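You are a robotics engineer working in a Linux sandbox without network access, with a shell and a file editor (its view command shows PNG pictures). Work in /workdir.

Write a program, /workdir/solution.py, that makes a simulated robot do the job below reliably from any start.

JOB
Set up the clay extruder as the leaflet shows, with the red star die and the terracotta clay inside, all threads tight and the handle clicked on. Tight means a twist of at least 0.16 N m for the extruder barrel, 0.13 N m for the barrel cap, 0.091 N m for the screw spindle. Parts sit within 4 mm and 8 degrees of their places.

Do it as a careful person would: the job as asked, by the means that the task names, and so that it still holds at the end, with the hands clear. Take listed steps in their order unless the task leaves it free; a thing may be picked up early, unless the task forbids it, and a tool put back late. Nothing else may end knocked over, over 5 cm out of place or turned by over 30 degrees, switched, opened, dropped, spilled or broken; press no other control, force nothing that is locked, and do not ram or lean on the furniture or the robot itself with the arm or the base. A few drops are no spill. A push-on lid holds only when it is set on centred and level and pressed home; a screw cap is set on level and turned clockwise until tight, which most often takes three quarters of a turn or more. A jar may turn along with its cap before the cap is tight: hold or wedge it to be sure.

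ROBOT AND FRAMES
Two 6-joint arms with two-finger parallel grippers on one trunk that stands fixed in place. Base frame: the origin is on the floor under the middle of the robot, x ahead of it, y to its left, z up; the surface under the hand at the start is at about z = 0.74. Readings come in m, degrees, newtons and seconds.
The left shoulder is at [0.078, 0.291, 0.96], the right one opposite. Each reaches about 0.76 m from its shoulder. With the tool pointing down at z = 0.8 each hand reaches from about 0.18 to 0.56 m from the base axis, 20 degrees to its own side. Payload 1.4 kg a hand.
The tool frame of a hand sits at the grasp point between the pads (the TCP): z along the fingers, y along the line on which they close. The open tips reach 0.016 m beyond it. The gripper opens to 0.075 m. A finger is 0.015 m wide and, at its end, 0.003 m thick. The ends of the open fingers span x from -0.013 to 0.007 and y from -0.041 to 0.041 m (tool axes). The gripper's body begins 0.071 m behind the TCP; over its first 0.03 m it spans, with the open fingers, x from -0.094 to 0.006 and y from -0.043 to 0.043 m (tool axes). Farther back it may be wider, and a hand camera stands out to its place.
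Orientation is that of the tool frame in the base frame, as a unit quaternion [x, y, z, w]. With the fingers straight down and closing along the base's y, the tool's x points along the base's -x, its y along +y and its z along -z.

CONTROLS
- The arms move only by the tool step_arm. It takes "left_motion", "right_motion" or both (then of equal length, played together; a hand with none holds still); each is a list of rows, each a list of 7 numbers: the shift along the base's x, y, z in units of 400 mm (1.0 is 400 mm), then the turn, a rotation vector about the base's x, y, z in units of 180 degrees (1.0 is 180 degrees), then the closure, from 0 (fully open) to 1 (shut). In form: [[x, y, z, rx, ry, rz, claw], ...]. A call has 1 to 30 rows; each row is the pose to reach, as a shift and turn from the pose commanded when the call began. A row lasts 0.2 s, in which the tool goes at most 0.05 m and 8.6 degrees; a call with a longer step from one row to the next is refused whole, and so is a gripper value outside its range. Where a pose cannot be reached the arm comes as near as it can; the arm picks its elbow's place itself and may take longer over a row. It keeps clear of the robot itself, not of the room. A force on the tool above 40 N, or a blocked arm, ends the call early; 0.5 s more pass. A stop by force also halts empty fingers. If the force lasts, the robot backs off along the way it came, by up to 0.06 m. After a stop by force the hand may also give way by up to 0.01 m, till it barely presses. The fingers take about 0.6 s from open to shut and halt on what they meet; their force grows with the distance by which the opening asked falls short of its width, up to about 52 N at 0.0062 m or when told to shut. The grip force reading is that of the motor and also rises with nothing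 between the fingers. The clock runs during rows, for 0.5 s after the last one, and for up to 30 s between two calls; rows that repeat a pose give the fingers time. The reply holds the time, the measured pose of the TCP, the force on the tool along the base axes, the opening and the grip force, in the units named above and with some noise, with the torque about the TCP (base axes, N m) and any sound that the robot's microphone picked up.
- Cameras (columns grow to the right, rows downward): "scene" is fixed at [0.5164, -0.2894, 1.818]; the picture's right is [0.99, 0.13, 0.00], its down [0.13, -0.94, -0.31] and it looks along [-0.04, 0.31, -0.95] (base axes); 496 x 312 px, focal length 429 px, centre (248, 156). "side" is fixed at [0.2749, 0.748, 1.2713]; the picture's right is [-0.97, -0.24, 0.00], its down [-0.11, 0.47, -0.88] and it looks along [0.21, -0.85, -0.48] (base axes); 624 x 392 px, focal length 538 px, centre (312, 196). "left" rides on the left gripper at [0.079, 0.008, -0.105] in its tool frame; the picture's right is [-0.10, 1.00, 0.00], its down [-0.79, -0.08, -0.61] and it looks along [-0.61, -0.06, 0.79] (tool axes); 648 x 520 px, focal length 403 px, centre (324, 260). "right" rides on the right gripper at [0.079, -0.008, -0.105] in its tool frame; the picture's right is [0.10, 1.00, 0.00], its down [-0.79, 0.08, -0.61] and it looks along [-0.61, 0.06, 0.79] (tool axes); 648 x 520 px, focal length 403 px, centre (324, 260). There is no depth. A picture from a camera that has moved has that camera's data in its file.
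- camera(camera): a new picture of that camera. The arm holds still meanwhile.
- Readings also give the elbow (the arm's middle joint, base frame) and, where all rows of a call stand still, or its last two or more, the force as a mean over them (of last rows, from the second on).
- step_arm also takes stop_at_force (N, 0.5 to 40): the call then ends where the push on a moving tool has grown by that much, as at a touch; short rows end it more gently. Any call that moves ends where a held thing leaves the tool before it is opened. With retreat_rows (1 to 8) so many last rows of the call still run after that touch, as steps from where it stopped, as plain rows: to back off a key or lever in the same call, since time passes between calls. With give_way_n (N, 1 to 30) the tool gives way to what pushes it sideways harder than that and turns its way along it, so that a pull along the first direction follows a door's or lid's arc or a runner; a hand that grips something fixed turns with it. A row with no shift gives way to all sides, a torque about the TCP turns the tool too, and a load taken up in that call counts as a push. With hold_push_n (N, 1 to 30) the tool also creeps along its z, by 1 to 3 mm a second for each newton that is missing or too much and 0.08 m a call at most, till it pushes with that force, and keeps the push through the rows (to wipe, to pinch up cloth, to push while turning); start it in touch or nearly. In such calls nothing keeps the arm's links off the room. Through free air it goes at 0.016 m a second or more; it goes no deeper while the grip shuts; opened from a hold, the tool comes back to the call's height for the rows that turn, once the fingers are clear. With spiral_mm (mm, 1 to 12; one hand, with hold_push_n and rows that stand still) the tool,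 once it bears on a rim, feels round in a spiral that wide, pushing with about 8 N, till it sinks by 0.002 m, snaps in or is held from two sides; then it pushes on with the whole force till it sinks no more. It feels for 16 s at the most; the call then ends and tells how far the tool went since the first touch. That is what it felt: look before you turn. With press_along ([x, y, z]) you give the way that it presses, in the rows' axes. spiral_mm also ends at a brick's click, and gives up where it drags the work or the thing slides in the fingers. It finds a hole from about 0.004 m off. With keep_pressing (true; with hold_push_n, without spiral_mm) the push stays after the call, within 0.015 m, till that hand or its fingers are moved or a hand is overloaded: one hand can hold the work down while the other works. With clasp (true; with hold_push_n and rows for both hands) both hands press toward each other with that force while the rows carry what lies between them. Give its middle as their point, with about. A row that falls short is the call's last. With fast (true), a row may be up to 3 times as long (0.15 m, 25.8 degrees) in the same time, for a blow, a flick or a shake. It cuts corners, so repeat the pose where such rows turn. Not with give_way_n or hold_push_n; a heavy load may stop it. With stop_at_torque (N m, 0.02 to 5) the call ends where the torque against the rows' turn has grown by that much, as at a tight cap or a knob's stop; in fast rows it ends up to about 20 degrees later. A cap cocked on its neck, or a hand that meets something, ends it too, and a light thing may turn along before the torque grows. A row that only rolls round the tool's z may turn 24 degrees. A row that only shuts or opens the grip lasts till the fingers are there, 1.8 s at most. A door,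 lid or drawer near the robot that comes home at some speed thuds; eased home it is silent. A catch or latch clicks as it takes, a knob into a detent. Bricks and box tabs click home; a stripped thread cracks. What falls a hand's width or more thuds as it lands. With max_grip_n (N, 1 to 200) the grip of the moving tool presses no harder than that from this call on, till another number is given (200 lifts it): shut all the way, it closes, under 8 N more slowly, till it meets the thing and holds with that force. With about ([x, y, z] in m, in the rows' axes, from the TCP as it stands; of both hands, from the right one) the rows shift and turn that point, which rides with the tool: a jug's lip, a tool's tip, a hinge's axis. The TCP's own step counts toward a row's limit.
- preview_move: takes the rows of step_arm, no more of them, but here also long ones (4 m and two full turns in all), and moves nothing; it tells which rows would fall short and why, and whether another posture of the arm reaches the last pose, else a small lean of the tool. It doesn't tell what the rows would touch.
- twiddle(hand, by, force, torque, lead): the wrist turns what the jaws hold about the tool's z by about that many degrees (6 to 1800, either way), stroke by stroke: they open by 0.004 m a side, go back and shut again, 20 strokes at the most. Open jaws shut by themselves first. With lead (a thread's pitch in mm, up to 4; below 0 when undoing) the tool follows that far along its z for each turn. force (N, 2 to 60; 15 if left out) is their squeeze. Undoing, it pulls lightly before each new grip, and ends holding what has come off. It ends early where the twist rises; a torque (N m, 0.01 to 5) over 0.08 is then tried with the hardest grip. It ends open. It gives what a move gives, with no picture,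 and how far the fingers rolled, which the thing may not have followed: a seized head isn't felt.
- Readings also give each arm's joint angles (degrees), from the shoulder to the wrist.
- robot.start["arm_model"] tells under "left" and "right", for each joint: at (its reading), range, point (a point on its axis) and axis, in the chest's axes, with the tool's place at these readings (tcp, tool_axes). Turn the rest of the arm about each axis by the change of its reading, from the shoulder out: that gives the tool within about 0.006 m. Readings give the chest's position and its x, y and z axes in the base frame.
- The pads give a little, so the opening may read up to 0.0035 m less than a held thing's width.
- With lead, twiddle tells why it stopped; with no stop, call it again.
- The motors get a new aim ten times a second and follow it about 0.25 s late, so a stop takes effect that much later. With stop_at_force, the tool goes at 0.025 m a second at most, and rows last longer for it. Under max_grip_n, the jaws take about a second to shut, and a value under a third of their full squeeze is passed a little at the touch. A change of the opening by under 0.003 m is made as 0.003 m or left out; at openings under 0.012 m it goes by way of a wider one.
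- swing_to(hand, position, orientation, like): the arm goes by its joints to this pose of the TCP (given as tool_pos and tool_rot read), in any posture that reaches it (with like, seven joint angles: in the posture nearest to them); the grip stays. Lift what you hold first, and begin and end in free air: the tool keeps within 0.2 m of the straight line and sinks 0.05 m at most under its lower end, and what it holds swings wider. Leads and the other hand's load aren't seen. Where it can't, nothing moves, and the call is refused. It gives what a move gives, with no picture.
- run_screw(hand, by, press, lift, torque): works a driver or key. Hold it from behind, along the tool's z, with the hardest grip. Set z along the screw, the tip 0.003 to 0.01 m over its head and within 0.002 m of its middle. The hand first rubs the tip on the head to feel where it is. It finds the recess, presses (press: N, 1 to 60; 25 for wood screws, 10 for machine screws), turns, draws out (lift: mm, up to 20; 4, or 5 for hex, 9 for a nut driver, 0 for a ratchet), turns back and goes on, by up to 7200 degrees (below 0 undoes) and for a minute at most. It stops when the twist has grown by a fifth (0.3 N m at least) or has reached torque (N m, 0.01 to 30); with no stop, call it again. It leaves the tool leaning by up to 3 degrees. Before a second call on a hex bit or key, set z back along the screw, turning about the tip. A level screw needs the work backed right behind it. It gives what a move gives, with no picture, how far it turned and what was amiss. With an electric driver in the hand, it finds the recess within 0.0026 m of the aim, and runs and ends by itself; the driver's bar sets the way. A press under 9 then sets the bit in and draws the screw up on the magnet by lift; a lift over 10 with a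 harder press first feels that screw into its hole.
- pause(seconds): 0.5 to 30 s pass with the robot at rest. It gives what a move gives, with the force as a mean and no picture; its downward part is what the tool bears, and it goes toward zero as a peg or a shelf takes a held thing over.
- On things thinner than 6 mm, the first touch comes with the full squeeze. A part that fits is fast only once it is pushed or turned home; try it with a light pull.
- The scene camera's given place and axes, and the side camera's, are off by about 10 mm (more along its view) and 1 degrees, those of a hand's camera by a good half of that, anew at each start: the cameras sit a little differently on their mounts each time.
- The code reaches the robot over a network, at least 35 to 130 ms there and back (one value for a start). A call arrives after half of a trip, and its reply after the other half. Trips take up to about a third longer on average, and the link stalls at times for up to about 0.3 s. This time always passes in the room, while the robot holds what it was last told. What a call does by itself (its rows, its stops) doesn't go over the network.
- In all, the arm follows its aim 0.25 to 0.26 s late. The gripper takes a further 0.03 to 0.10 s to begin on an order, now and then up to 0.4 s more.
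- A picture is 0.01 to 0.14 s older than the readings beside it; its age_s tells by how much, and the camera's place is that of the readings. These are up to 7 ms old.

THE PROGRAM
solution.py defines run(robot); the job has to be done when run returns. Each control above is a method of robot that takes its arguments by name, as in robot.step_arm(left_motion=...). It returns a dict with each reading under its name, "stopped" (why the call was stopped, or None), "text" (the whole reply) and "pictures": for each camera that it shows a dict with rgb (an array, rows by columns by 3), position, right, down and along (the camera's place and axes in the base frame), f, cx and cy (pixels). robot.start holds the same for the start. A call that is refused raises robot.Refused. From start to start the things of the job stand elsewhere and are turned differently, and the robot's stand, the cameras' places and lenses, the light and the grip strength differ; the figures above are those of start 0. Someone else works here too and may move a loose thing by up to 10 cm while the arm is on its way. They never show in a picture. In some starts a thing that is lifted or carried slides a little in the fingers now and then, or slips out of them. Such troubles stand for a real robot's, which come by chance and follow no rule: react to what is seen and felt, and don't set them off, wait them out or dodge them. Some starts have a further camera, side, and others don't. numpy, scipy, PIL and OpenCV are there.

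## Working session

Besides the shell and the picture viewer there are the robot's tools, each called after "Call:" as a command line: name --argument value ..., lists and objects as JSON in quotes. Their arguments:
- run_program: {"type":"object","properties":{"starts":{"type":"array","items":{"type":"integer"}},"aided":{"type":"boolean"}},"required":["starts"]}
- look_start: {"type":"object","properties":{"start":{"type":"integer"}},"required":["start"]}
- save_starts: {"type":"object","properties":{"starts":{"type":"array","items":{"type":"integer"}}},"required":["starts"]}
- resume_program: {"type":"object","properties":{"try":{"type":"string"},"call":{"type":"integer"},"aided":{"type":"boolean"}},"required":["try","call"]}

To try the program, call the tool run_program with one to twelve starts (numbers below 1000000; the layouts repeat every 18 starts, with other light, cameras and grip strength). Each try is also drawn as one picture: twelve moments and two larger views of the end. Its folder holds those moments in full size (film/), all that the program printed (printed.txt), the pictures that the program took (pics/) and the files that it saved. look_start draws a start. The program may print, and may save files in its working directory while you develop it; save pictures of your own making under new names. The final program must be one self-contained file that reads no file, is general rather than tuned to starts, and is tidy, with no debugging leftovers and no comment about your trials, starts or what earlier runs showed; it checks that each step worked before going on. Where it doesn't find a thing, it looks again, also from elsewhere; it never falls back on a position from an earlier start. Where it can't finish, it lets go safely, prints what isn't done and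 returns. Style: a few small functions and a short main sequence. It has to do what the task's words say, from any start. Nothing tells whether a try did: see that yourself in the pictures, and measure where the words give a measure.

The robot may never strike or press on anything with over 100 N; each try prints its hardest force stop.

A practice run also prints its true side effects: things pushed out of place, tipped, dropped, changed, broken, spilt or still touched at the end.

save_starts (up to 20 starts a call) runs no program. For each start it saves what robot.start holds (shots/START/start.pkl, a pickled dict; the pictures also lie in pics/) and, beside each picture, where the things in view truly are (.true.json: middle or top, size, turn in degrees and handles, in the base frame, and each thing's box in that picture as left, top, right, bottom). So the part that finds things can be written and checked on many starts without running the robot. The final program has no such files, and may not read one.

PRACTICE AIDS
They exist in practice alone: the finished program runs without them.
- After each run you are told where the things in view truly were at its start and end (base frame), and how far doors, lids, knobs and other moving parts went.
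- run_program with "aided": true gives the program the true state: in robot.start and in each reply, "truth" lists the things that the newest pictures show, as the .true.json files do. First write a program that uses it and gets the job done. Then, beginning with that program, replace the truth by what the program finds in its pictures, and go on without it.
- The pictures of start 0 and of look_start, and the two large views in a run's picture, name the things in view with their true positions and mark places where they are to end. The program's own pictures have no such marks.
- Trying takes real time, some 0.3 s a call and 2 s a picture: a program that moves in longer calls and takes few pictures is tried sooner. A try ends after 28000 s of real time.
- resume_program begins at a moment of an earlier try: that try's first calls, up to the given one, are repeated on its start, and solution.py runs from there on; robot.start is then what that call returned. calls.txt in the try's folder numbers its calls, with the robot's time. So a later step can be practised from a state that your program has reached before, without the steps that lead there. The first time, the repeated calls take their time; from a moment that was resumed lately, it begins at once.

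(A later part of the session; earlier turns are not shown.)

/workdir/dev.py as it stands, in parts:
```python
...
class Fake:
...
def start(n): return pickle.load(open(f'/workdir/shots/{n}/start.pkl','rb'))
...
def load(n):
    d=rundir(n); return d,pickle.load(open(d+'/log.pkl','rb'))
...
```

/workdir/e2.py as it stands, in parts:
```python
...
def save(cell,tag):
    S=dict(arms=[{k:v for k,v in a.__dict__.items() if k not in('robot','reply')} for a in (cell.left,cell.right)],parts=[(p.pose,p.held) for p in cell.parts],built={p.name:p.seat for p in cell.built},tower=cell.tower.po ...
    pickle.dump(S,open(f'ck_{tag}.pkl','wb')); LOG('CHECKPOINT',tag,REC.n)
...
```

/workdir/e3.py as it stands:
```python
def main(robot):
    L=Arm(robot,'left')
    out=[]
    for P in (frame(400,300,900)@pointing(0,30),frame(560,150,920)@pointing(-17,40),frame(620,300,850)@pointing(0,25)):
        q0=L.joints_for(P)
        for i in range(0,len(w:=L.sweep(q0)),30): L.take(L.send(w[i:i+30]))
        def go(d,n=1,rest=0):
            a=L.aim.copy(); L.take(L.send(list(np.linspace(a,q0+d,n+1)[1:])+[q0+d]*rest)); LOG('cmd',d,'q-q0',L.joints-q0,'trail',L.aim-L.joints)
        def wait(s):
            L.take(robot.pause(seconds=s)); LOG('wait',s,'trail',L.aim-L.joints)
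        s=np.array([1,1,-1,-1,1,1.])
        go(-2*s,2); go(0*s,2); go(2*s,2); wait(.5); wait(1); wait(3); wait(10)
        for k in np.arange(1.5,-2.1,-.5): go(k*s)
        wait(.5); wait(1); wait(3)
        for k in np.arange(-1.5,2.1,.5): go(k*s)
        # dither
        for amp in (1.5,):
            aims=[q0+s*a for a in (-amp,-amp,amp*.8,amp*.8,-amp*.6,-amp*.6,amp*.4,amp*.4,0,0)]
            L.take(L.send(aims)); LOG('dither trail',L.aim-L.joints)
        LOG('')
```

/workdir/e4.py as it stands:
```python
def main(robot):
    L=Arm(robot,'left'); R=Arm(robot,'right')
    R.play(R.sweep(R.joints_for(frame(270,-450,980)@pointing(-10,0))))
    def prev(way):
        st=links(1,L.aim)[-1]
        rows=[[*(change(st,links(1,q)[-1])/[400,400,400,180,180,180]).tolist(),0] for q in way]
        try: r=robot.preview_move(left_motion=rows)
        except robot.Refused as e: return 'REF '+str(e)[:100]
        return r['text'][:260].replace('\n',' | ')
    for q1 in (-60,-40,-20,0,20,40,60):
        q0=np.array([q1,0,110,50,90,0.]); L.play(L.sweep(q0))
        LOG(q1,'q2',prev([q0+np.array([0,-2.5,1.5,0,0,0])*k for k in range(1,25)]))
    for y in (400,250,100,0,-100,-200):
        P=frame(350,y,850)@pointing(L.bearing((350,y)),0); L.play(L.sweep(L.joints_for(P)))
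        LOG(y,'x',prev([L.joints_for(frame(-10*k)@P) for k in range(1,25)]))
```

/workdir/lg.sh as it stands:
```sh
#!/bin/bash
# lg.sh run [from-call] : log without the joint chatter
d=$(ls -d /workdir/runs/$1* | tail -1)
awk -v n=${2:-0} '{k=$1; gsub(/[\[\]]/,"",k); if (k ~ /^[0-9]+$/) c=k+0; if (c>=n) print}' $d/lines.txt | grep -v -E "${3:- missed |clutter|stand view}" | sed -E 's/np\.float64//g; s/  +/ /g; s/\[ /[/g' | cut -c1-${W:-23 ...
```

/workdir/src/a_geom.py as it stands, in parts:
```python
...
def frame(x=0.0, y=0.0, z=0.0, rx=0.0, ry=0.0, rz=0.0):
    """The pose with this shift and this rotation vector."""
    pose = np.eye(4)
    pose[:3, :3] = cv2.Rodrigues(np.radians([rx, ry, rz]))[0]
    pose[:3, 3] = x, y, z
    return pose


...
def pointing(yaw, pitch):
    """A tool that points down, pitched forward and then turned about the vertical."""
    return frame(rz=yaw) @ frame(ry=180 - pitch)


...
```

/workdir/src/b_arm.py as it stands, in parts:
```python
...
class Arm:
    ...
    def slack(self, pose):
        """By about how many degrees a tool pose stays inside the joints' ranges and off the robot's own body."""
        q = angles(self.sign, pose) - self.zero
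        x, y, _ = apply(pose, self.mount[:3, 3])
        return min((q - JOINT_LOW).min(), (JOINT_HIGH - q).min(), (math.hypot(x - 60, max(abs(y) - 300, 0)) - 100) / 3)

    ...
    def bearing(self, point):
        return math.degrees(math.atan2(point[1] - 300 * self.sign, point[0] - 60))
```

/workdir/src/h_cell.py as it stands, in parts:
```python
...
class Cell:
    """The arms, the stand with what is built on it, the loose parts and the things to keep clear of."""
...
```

View /workdir/runs/023_start8/film.png

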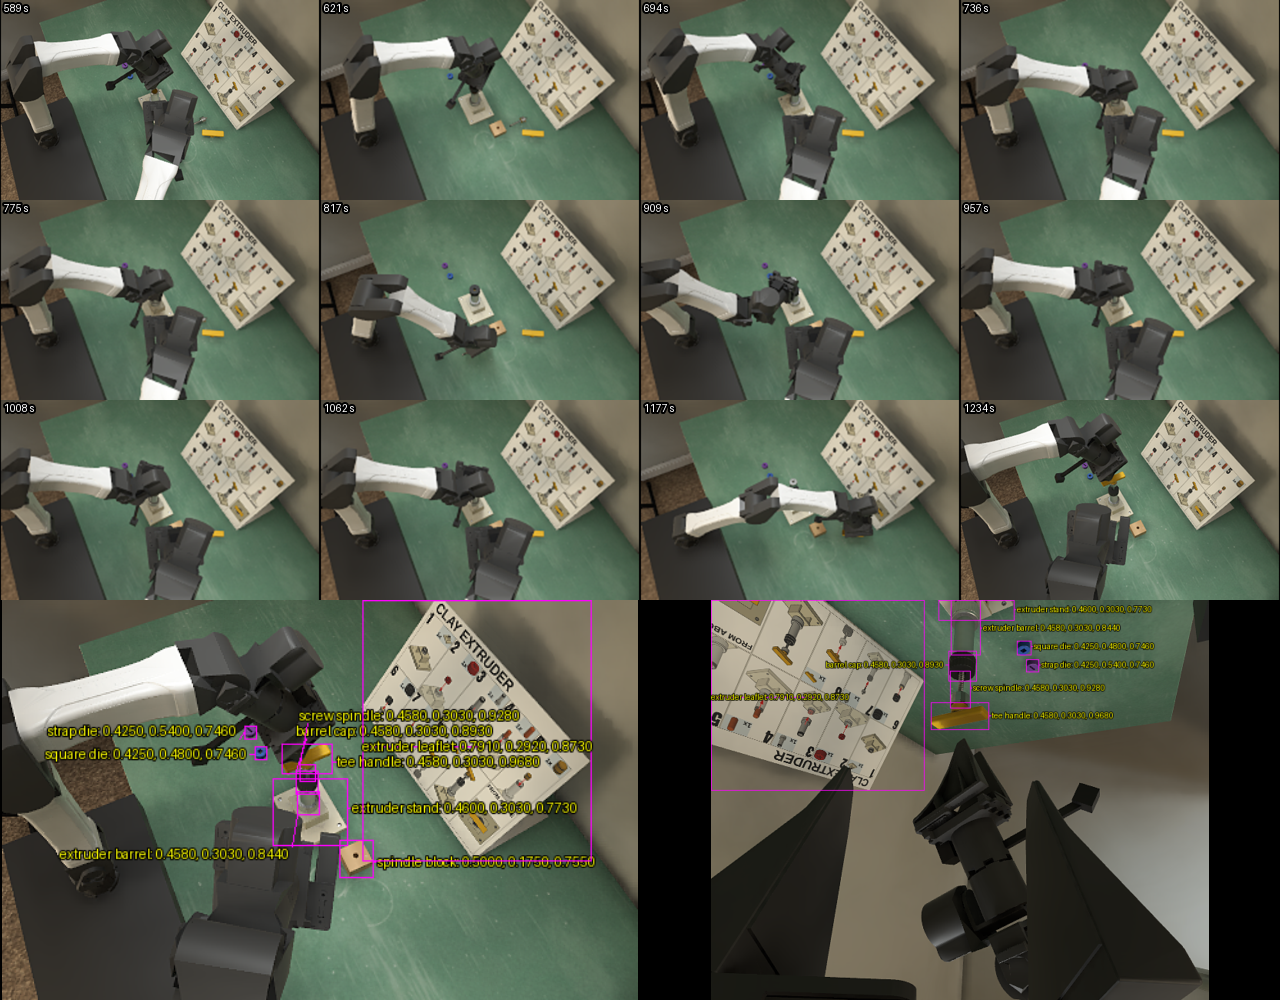

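```bash
cd /workdir; grep -n "def setup" -A22 e2.py e3.py e4.py | cut -c1-220; ./lg.sh 019_start8 0 ' missed |settle' | head -50; ./lg.sh 019_start26 0 ' missed |settle' | head -40; cat runs/019_start8/calls.txt | head -12 | cut -c1-150; cat mont.py zoom.py
```

```text
e2.py:7:def setup(robot):
e2.py-8-    cell=Cell(robot); L,R=cell.left,cell.right
e2.py-9-    c=centre('extruder stand'); cell.tower.pose=frame(c[0]-2.5,c[1],TABLE)
e2.py-10-    for a in (L,R):
e2.py-11-        assert fit_mount(View(robot.start['pictures'][a.side],a))
e2.py-12-        a.home=a.joints_for(frame(270,400*a.sign,980)@pointing(10*a.sign,0))
e2.py-13-    R.play([R.home])
e2.py-14-    learn_arm(L,cell.tower,[.01,.01,.01]); L.play([L.home])
e2.py-15-    learn_arm(R,cell.tower,[.01,.01,.01]); R.play([R.home])
e2.py-16-    for p in cell.parts: p.pose=true_pose(p)
e2.py-17-    cl=[]
e2.py-18-    for n,t in REC.truth.items():
e2.py-19-        if n not in NAMES.values() and n!='extruder stand':
e2.py-20-            h=np.array(t['size'])*500
e2.py-21-            LOG('clutter',t)
e2.py-22-            if 'leaflet' not in n: cl.append(apply(frame(*centre(n),rz=t['yaw']),filling([box(-h,h)],6)))
e2.py-23-    cell.clutter=np.vstack(cl)
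e2.py-24-    return cell
e2.py-25-def tlog(part,tag='',cell=None):
e2.py-26-    t=TRUTH(NAMES[part.name]); st=TRUTH('extruder stand')
e2.py-27-    if cell: LOG('   TRUTH',part.name,(centre(t['name'])-centre('extruder stand')+(2.5,0,33-part.height/2)).round(1),t['yaw'],t['tilt'],'stand',centre('extruder stand')[:2],st['yaw'])
e2.py-28-    else: LOG(tag,'TRUTH',part.name,np.array(t['centre'])*1000,t['yaw'],t['tilt'],'model',part.middle)
e2.py-29-def scene(cell,part,tag=''):
[3] left stand view 0.93
[5] left stand view 0.83
[7] left stand view 0.76
[9] left stand view 0.88
[11] left stand view 0.9
[13] left stand view 0.69
[15] left stand view 0.8
[17] left stand view 0.9
[19] left stand view 0.92
[19] left calibrated 8 0.31 [0.18 -0.28 0.41 2.12 0.82 0.08] lash [-0.03 -0.04 -0.03 0.04 -0.06 0.05] [459.5 300. 740. ]
[22] right stand view 0.89
[24] right stand view 0.87
[26] right stand view 0.77
[28] right stand view 0.9
[30] right stand view 0.84
[30] right calibrated 5 0.76 [-0.34 0.62 0.08 -0.08 0.59 -0.26] lash [-0.11 0.01 0.02 0.07 -0.04 0.05] [459.5 300. 740. ]
[31] clutter {'name': 'stamper channel', 'centre': [0.43, -0.291, 0.762], 'size': [0.154, 0.033, 0.044], 'yaw': -86.0, 'tilt': 0, 'foot_top_z': [0.74, 0.784]}
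[31] clutter {'name': 'stamper cradle', 'centre': [0.445, -0.5, 0.755], 'size': [0.164, 0.072, 0.03], 'yaw': -90.0, 'tilt': 0, 'foot_top_z': [0.74, 0.77]}
[31] clutter {'name': 'letter a block', 'centre': [0.505, -0.32, 0.754], 'size': [0.02, 0.024, 0.028], 'yaw': 86.0, 'tilt': 0, 'foot_top_z': [0.74, 0.768]}
[31] clutter {'name': 'letter e block', 'centre': [0.505, -0.26, 0.754], 'size': [0.02, 0.024, 0.028], 'yaw': -90.0, 'tilt': 0, 'foot_top_z': [0.74, 0.769]}
[31] clutter {'name': 'square die', 'centre': [0.425, 0.48, 0.746], 'size': [0.026, 0.025, 0.013], 'yaw': -70.0, 'tilt': 0, 'foot_top_z': [0.74, 0.753]}
[31] clutter {'name': 'strap die', 'centre': [0.425, 0.54, 0.746], 'size': [0.026, 0.025, 0.013], 'yaw': -70.0, 'tilt': 0, 'foot_top_z': [0.74, 0.753]}
[31] clutter {'name': 'spindle block', 'centre': [0.5, 0.175, 0.755], 'size': [0.05, 0.05, 0.03], 'yaw': -90.0, 'tilt': 0, 'foot_top_z': [0.74, 0.77]}
[31] clutter {'name': 'extruder leaflet', 'centre': [0.791, 0.292, 0.873], 'size': [0.42, 0.193, 0.265], 'yaw': -85.0, 'tilt': 0, 'foot_top_z': [0.74, 1.005]}
[31] choices 47
[31] pick die left 1.0 25 9.5 0
[34] pregrasp fit [(0.0)] [0.11 1.7 -0.11 -0. -0. 0. ]
[36] choices 78
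[36] pick die left 1.0 25 9.5 0
[39] pregrasp fit [(1.0)] [3.54 -3.1 -0.74 0. -0. 1.62]
[40] miss [2.66 2.22 4.55 0.02 -0.63 0.3 ]
[41] miss [2.39 1.33 1.99 0.03 -0.7 -0.16]
[42] miss [-0.41 0.19 0.37 -0.43 -0.34 -0.1 ]
[43] gap 24.1 16.8 [-2.19 -0.03 -2.35 -0.45 0.03 -0.15]
[43] held vs nominal [-0.94 2.21 -2.13 -0.11 0.44 -0.11]
[45] held fit [(1.0)] [-1.15 0.02 1.5 0.02 1.45 -0.02] gap 24.1
[45] TRUTH die [560. 282. 780.] -120.0 2 model [564.6 278.64 779.54]
[46] watch [120. 89. 40. 350.]
[49] gauge [1. 0.86 1. 0.88] held change [-0.4 -0.2 0.4 0.1 -0.4 -0. ] tower [1.3 -0.3 0.6 -0.1] rel [-3.1 -1. 83.6 0.1 0.2 -0.1]
[49] TRUTH die [-2.5 -1. 85.5] -34.0 1 stand [462. 300.] -90.0
[50] rel [-0.7 -0.2 75.6 -0.2 -0.1 -0.1]
[52] gauge [1. 0.87 0.95 0.88] held change [0.3 -0.1 0.4 0. -0.2 0. ] tower [-0.1 -0. -0.5 0.1] rel [-0.7 -0.2 75.7 -0.4 -0.1 -0.1]
[52] TRUTH die [-0.5 0. 77.5] -35.0 1 stand [462. 300.] -90.0
[55] rel [1.7 0.6 69.4 -0.5 -0.1 -0.3]
[56] lower [-0.6 0.1 60.4 0.6 -0.3 -0.4] [-4.1, 0.4, 4.4]
[58] gauge [1. 0.86 0.33 0.88] held change [-0.1 0.3 -0. -0.1 -0.9 0.1] tower [0. 0.4 -1. -0. ] rel [-0.6 -0.1 61.4 -0.4 -0.4 -0.4]
[58] TRUTH die [-1.5 0. 63.5] -35.0 0 stand [463. 300.] -90.0
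[62] measure [1. 0.89 0.95 0.87] tower [0.8 -0.5 2.3 -0. ] part [-0.7 -0. 60.1 -0.1 -0.2 0. ]
[62] TRUTH die [-1.5 0. 61.5] -35.0 0 stand [463. 300.] -90.0
[62] choices 16
[3] left stand view 0.9
[5] left stand view 0.9
[7] left stand view 0.7
[9] left stand view 0.87
[11] left stand view 0.84
[13] left stand view 0.94
[15] left stand view 0.82
[17] left stand view 0.9
[19] left stand view 0.83
[19] left calibrated 8 0.17 [0.1 -0.07 0.47 2.01 0.77 -0. ] lash [-0.06 0.02 0.08 0.11 -0.01 -0.01] [459.5 300. 740. ]
[22] right stand view 0.91
[24] right stand view 0.91
[24] Traceback (most recent call last):
 File "solution.py", line 805, in run
 try: main(REC)
 ~~~~^^^^^
 File "solution.py", line 1001, in main
 cell=setup(robot); L,R=cell.left,cell.right
 File "solution.py", line 827, in setup
 learn_arm(R,cell.tower,[.01,.01,.01]); R.play([R.home])
 ~~~~~~~~~^^^^^^^^^^^^^^^^^^^^^^^^^^^^
 File "solution.py", line 550, in learn_arm
 raise Setback(f"the {arm.side} arm could not be calibrated")
<run_path>.Setback: the right arm could not be calibrated

1 3.7 s step_arm
2 6.1 s step_arm
3 6.2 s camera
4 10.3 s step_arm
5 10.3 s camera
6 13.7 s step_arm
7 13.8 s camera
8 17.2 s step_arm
9 17.2 s camera
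10 22.6 s step_arm
11 22.6 s camera
12 26.9 s step_arm
import sys, numpy as np
from PIL import Image, ImageDraw
def mont(files, out, cols, scale=1.0, crop=None, labels=None):
    ims=[Image.open(f).convert('RGB') if isinstance(f,str) else Image.fromarray(f) for f in files]
    if crop: ims=[i.crop(crop) for i in ims]
    ims=[i.resize((int(i.width*scale),int(i.height*scale)),Image.LANCZOS) for i in ims]
    w=max(i.width for i in ims);h=max(i.height for i in ims)
    rows=(len(ims)+cols-1)//cols
    M=Image.new('RGB',(w*cols,h*rows))
    d=ImageDraw.Draw(M)
    for k,i in enumerate(ims):
        M.paste(i,((k%cols)*w,(k//cols)*h))
        lab = labels[k] if labels else (files[k][-30:] if isinstance(files[k],str) else str(k))
        d.text(((k%cols)*w+3,(k//cols)*h+3),lab,fill=(255,255,0))
    M.save(out)
import numpy as np, cv2, pickle
from PIL import Image
def zoom(rgb, box, k, pts=None, flip=True, grid=False, lines=None):
    x0,y0,x1,y1=[int(v) for v in box]
    pad=200; im=cv2.copyMakeBorder(np.ascontiguousarray(rgb),pad,pad,pad,pad,cv2.BORDER_CONSTANT)
    im=cv2.resize(im[y0+pad:y1+pad,x0+pad:x1+pad],None,fx=k,fy=k,interpolation=cv2.INTER_CUBIC)
    for P,col in (pts or []):
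        for u,v in P:
            if np.isfinite(u) and np.isfinite(v) and abs(u)<5000 and abs(v)<5000:
                cv2.circle(im,(int(round((u-x0+.5)*k-.5)),int(round((v-y0+.5)*k-.5))),1,col,-1)
    if flip: im=np.ascontiguousarray(im[::-1,::-1])
    if grid:
        H,W=im.shape[:2]
        for u in range((x0//20+1)*20,x1,20):
            X=int((u-x0+.5)*k); X=W-1-X if flip else X
            cv2.line(im,(X,0),(X,8),(255,255,0)); cv2.putText(im,str(u),(X-10,20),0,0.35,(255,255,0))
        for v in range((y0//20+1)*20,y1,20):
            Y=int((v-y0+.5)*k); Y=H-1-Y if flip else Y
            cv2.line(im,(0,Y),(8,Y),(255,255,0)); cv2.putText(im,str(v),(10,Y+4),0,0.35,(255,255,0))
    return im
```

```bash
cd /workdir; cat > t_m2.py <<'E'
from dev import *
ims=[]
for n in range(18):
    s=start(n); im=s['pictures']['scene']['rgb'].copy(); im=cv2.resize(im,(420,264)); cv2.putText(im,str(n),(5,20),0,.7,(255,255,0),2); ims.append(im)
ims+= [ims[0]*0]*2
Image.fromarray(np.vstack([np.hstack(ims[i:i+4]) for i in range(0,20,4)])).save('v/a.png')
E
python3 t_m2.py
```

```text
(no output)
```

View /workdir/v/a.png

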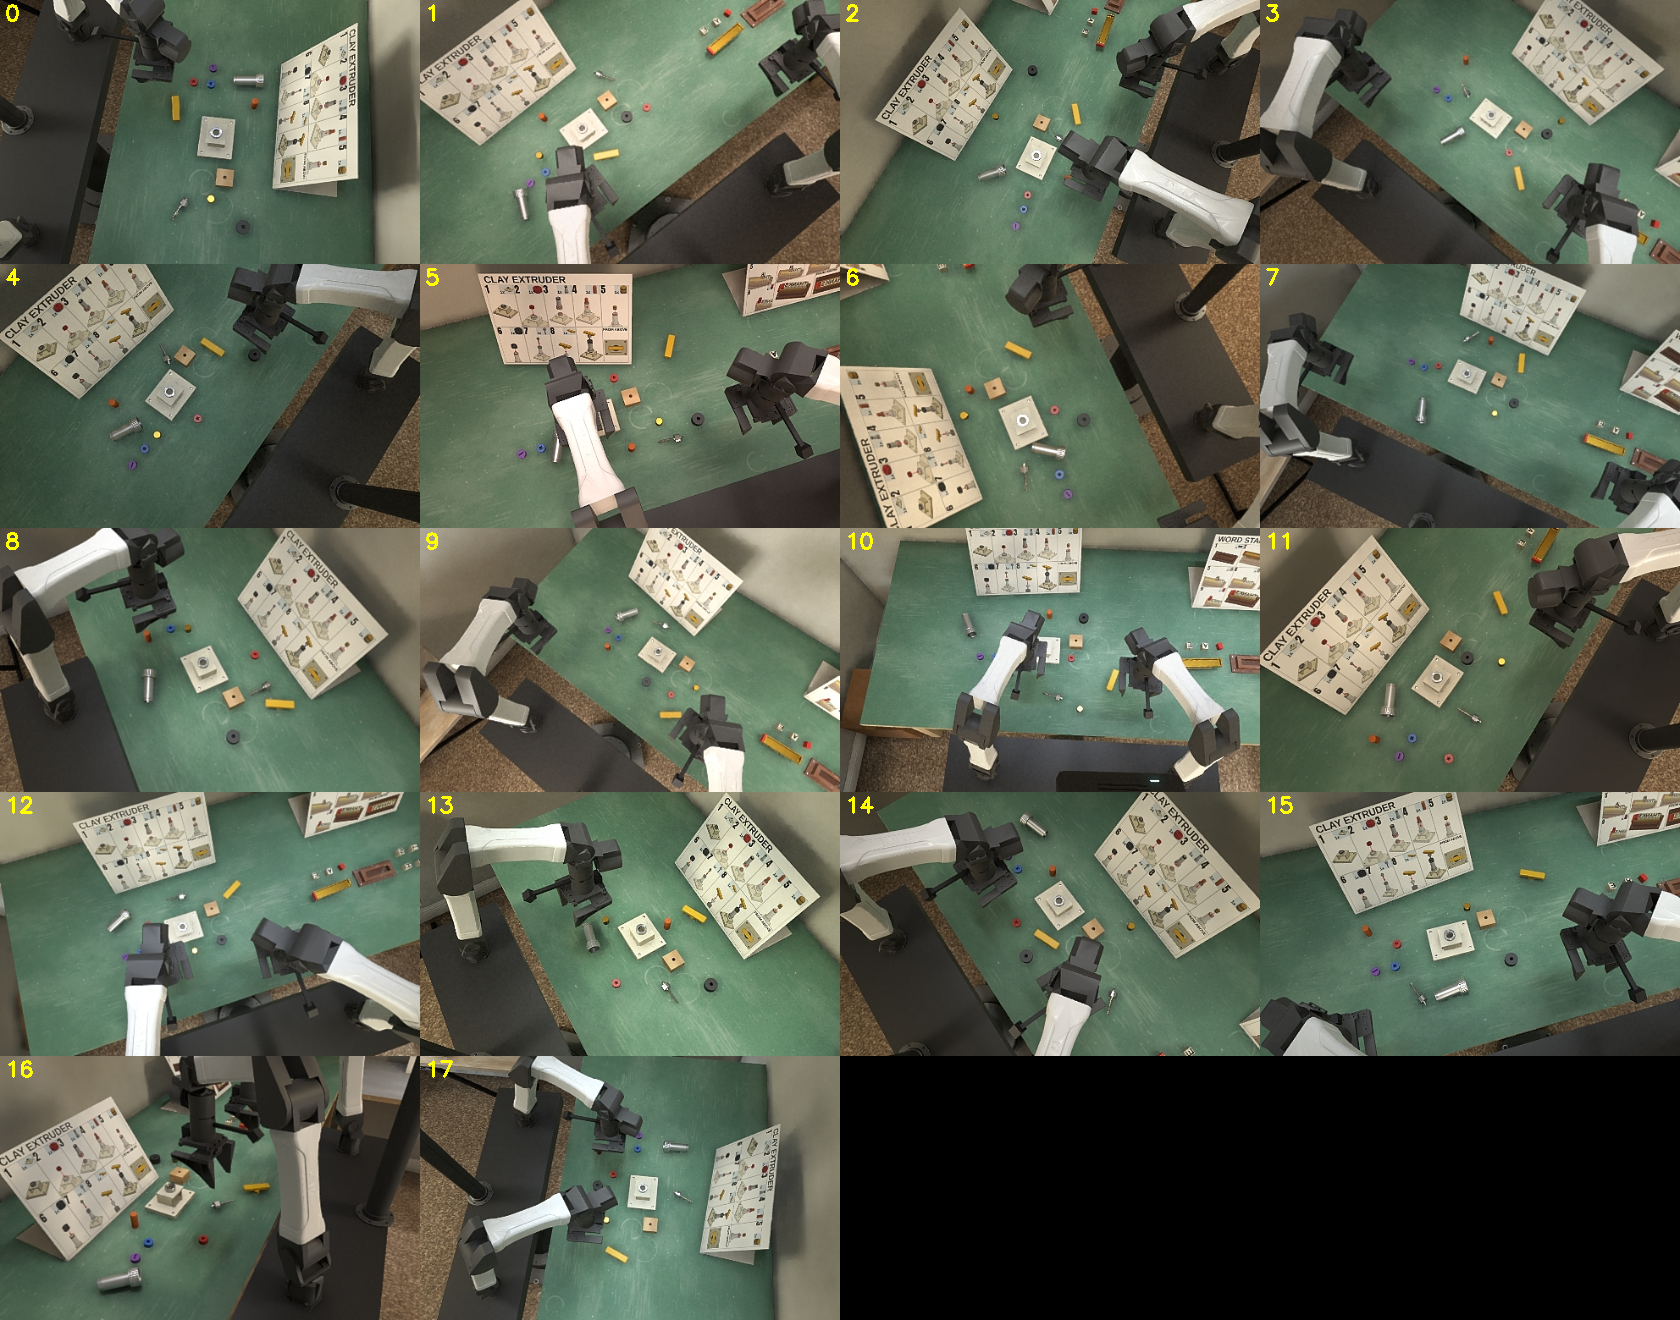

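```bash
cd /workdir; cat > t_s1.py <<'E'
from dev import *
c=Cell(Fake(start(0))); L,R=c.left,c.right
for a in (L,):
  for y in (450,300,150,0,-60):
    for x in (250,300,350,400):
        print(y,x,[[round(a.slack(frame(x,y,z)@pointing(a.bearing((x,y))*.6,p))) for p in (-5,5,15,25)] for z in (980,1020,1060,1100)])
E
python3 t_s1.py; ./lg.sh 023 140 ' missed |settle|  back' | head -16;  ./lg.sh 022 0 ' missed |settle|  back' | tail -12; for n in $(seq 0 35); do python3 - <<E
import pickle,os
f='/workdir/shots/$n/start.pkl'
if os.path.exists(f):
    s=pickle.load(open(f,'rb')); print($n,s['left_tool_pos'],s['right_tool_pos'],s['chest position'])
E
done | head -20
```

```text
450 250 [[8, 17, 16, 12], [-1, 8, 16, 12], [-10, -2, 7, 12], [-21, -12, -2, 7]]
450 300 [[6, 16, 26, 25], [-3, 7, 17, 25], [-13, -3, 8, 19], [-26, -14, -2, 9]]
450 350 [[2, 14, 26, 38], [-8, 5, 17, 29], [-20, -6, 7, 20], [-38, -20, -4, 10]]
450 400 [[-5, 10, 24, 37], [-19, -1, 14, 28], [-32, -15, 3, 19], [-35, -29, -12, 7]]
300 250 [[7, 1, -5, -9], [-1, 1, -5, -9], [-10, -2, -5, -9], [-20, -12, -5, -9]]
300 300 [[8, 17, 12, 8], [-1, 8, 12, 8], [-11, -2, 8, 8], [-21, -12, -2, 8]]
300 350 [[6, 16, 27, 25], [-4, 7, 18, 25], [-14, -3, 8, 20], [-28, -14, -2, 10]]
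300 400 [[0, 13, 26, 38], [-10, 4, 17, 29], [-26, -8, 7, 20], [-37, -26, -5, 10]]
150 250 [[8, 4, -1, -5], [-1, 4, -1, -5], [-10, -2, -1, -5], [-21, -12, -2, -5]]
150 300 [[6, 16, 15, 11], [-3, 7, 15, 11], [-13, -3, 8, 11], [-26, -14, -2, 9]]
150 350 [[2, 14, 26, 27], [-8, 5, 17, 27], [-20, -6, 7, 20], [-38, -20, -4, 10]]
150 400 [[-5, 10, 24, 37], [-19, -1, 14, 28], [-32, -15, 3, 19], [-35, -29, -12, 7]]
0 250 [[-1, 7, 3, 0], [-12, 2, 3, 0], [-33, -11, 3, 0], [-36, -30, -9, 0]]
0 300 [[-8, 8, 18, 15], [-27, -3, 12, 15], [-31, -25, 1, 15], [-34, -28, -22, 4]]
0 350 [[-22, 1, 18, 30], [-25, -19, 8, 24], [-29, -22, -8, 13], [-32, -26, -19, -1]]
0 400 [[-20, -14, 12, 30], [-24, -17, -4, 20], [-27, -20, -14, 7], [-30, -23, -16, -14]]
-60 250 [[-18, 4, 4, 1], [-26, -10, 4, 1], [-29, -23, -5, 1], [-33, -26, -20, -1]]
-60 300 [[-21, -4, 16, 16], [-25, -18, 4, 16], [-28, -22, -15, 10], [-31, -25, -18, -14]]
-60 350 [[-20, -14, 9, 28], [-23, -16, -14, 18], [-26, -20, -14, 1], [-29, -23, -16, -14]]
-60 400 [[-18, -14, -14, 23], [-21, -15, -14, 1], [-25, -18, -14, -14], [-28, -21, -14, -14]]
[140] stroke t 1107.7 -49.4 [-0.8 3.3 -2.6] gap 25.3 F [-8.7, -2.6, 6.6] Mz 0.06 z 150.5 172.0 0 stand [460. 303.] -88.0
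[143] measure [0.79 1. 0.88 0.87] tower [0. 0.3 0. 0.2] part [-0. 0.4 150.9 1.4 0.2 -0. ]
[143] TRUTH spindle [0.5 0. 150.5] 172.0 0 stand [460. 303.] -88.0
[143] CHECKPOINT spindle13 143
[145] probe t 1117.7 45.4 [-2.2 1. -2.3] gap 25.8 F [6.8, -3.8, 2.2] Mz 0.11 z 150.5 168.0 0 stand [460. 303.] -88.0
[146] stroke t 1122.5 -49.2 [-1.1 4. -4.9] gap 25.8 F [-7.7, -3.4, 4.8] Mz 0.12 z 149.5 73.0 0 stand [460. 303.] -88.0
[146] CHECKPOINT spindle14 146
[148] probe t 1130.0 45.4 [-2.4 0. -0.7] gap 25.7 F [5.7, -2.2, 4.3] Mz 0.13 z 149.5 68.0 0 stand [460. 303.] -88.0
[149] stroke t 1134.4 -49.4 [-1.4 4. -3.3] gap 25.7 F [-8.3, -3.0, 5.7] Mz 0.07 z 148.5 -28.0 0 stand [460. 303.] -88.0
[149] CHECKPOINT spindle15 149
[151] probe t 1142.0 45.2 [-3.3 0.8 -1.1] gap 25.3 F [5.6, -3.3, 4.3] Mz 0.15 z 148.5 -33.0 0 stand [460. 303.] -88.0
[152] stroke t 1147.2 -48.4 [-1.5 3.2 -1.5] gap 25.3 F [-1.0, -0.9, 2.1] Mz 0.29 STOP z 148.5 -123.0 0 stand [460. 303.] -88.0
[154] CHECKPOINT spindle16 154
[156] probe t 1156.2 45.6 [-4.1 -0. -2.5] gap 25.3 F [5.6, -4.0, 3.1] Mz 0.31 z 148.5 -123.0 0 stand [460. 303.] -88.0
[157] probe t 1157.4 42.3 [-4.3 0.5 -2.9] gap 25.3 F [5.1, -4.3, 4.5] Mz 0.57 z 148.5 -123.0 0 stand [460. 303.] -88.0
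[161] measure [0.89 1. 0.89 0.81] tower [-0.2 3.6 -0.7 -0.2] part [-0.1 0.1 148.4 0. 0.3 -0. ]
 build_in(cell,spindle)
 ~~~~~~~~^^^^^^^^^^^^^^
 File "solution.py", line 1181, in build_in
 L=cell.left; pitch=fetch(cell,part)
 ~~~~~^^^^^^^^^^^
 File "solution.py", line 927, in fetch
 pick(cell, cell.left, part, grasp)
 ~~~~^^^^^^^^^^^^^^^^^^^^^^^^^^^^^^
 File "solution.py", line 875, in pick
 raise Setback(f"the {part.name} is not where it was")
<run_path>.Setback: the spindle is not where it was

0 [0.2995, 0.154, 0.9641] [0.2689, -0.4592, 0.9611] [0.0001, 0.0, 0.96]
1 [0.3014, 0.1438, 0.995] [0.2651, -0.4595, 0.9853] [-0.0001, 0.0001, 0.96]
2 [0.2986, 0.2595, 0.9621] [0.2641, -0.0622, 0.9631] [0.0001, 0.0, 0.96]
3 [0.2631, 0.4605, 1.0112] [0.3459, -0.186, 0.963] [-0.0001, 0.0, 0.96]
4 [0.269, 0.4577, 0.9833] [0.3404, -0.1986, 0.9634] [-0.0001, 0.0001, 0.96]
5 [0.3559, 0.3221, 0.9626] [0.2641, -0.059, 1.0] [-0.0, -0.0, 0.9602]
6 [0.2416, 0.4841, 0.9965] [0.3086, -0.1213, 0.963] [0.0001, 0.0, 0.9598]
7 [0.2599, 0.4679, 0.9626] [0.2655, -0.4565, 1.0192] [-0.0001, 0.0002, 0.9598]
8 [0.3141, 0.3905, 1.0234] [0.3115, -0.3638, 0.9603] [-0.0001, 0.0, 0.96]
9 [0.2653, 0.4568, 0.9596] [0.302, -0.1402, 0.9629] [-0.0, 0.0001, 0.9599]
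10 [0.3451, 0.1967, 0.9638] [0.2977, -0.1486, 0.9632] [0.0, -0.0002, 0.9601]
11 [0.2382, 0.4935, 0.9591] [0.2641, -0.0808, 1.0132] [0.0, 0.0, 0.9599]
12 [0.3343, 0.2147, 0.9879] [0.2683, -0.072, 1.021] [-0.0, -0.0002, 0.9599]
13 [0.3284, 0.217, 0.9632] [0.2851, -0.4215, 0.9966] [-0.0, -0.0001, 0.9601]
14 [0.313, 0.2428, 0.9627] [0.3187, -0.0921, 0.9636] [-0.0001, -0.0, 0.96]
15 [0.2062, 0.5199, 0.9603] [0.2668, -0.04, 0.9638] [0.0001, 0.0, 0.9602]
16 [0.3036, 0.1332, 0.9638] [0.3025, -0.1358, 0.9624] [-0.0, -0.0001, 0.9601]
17 [0.3442, 0.1919, 0.9628] [0.3157, -0.1014, 0.963] [-0.0001, 0.0002, 0.9601]
18 [0.2988, 0.1489, 1.0113] [0.267, -0.4565, 1.0181] [-0.0002, 0.0003, 0.9601]
19 [0.3003, 0.1454, 0.9622] [0.307, -0.1267, 0.9974] [0.0001, -0.0001, 0.9599]Exception ignored on flushing sys.stdout:
BrokenPipeError: [Errno 32] Broken pipe
Exception ignored on flushing sys.stdout:
BrokenPipeError: [Errno 32] Broken pipe
Exception ignored on flushing sys.stdout:
BrokenPipeError: [Errno 32] Broken pipe
Exception ignored on flushing sys.stdout:
BrokenPipeError: [Errno 32] Broken pipe
Exception ignored on flushing sys.stdout:
BrokenPipeError: [Errno 32] Broken pipe
Exception ignored on flushing sys.stdout:
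BrokenPipeError: [Errno 32] Broken pipe
Exception ignored on flushing sys.stdout:
BrokenPipeError: [Errno 32] Broken pipe
Exception ignored on flushing sys.stdout:
BrokenPipeError: [Errno 32] Broken pipe
Exception ignored on flushing sys.stdout:
BrokenPipeError: [Errno 32] Broken pipe
Exception ignored on flushing sys.stdout:
BrokenPipeError: [Errno 32] Broken pipe
Exception ignored on flushing sys.stdout:
BrokenPipeError: [Errno 32] Broken pipe
Exception ignored on flushing sys.stdout:
BrokenPipeError: [Errno 32] Broken pipe
Exception ignored on flushing sys.stdout:
BrokenPipeError: [Errno 32] Broken pipe
Exception ignored on flushing sys.stdout:
BrokenPipeError: [Errno 32] Broken pipe
Exception ignored on flushing sys.stdout:
BrokenPipeError: [Errno 32] Broken pipe
```

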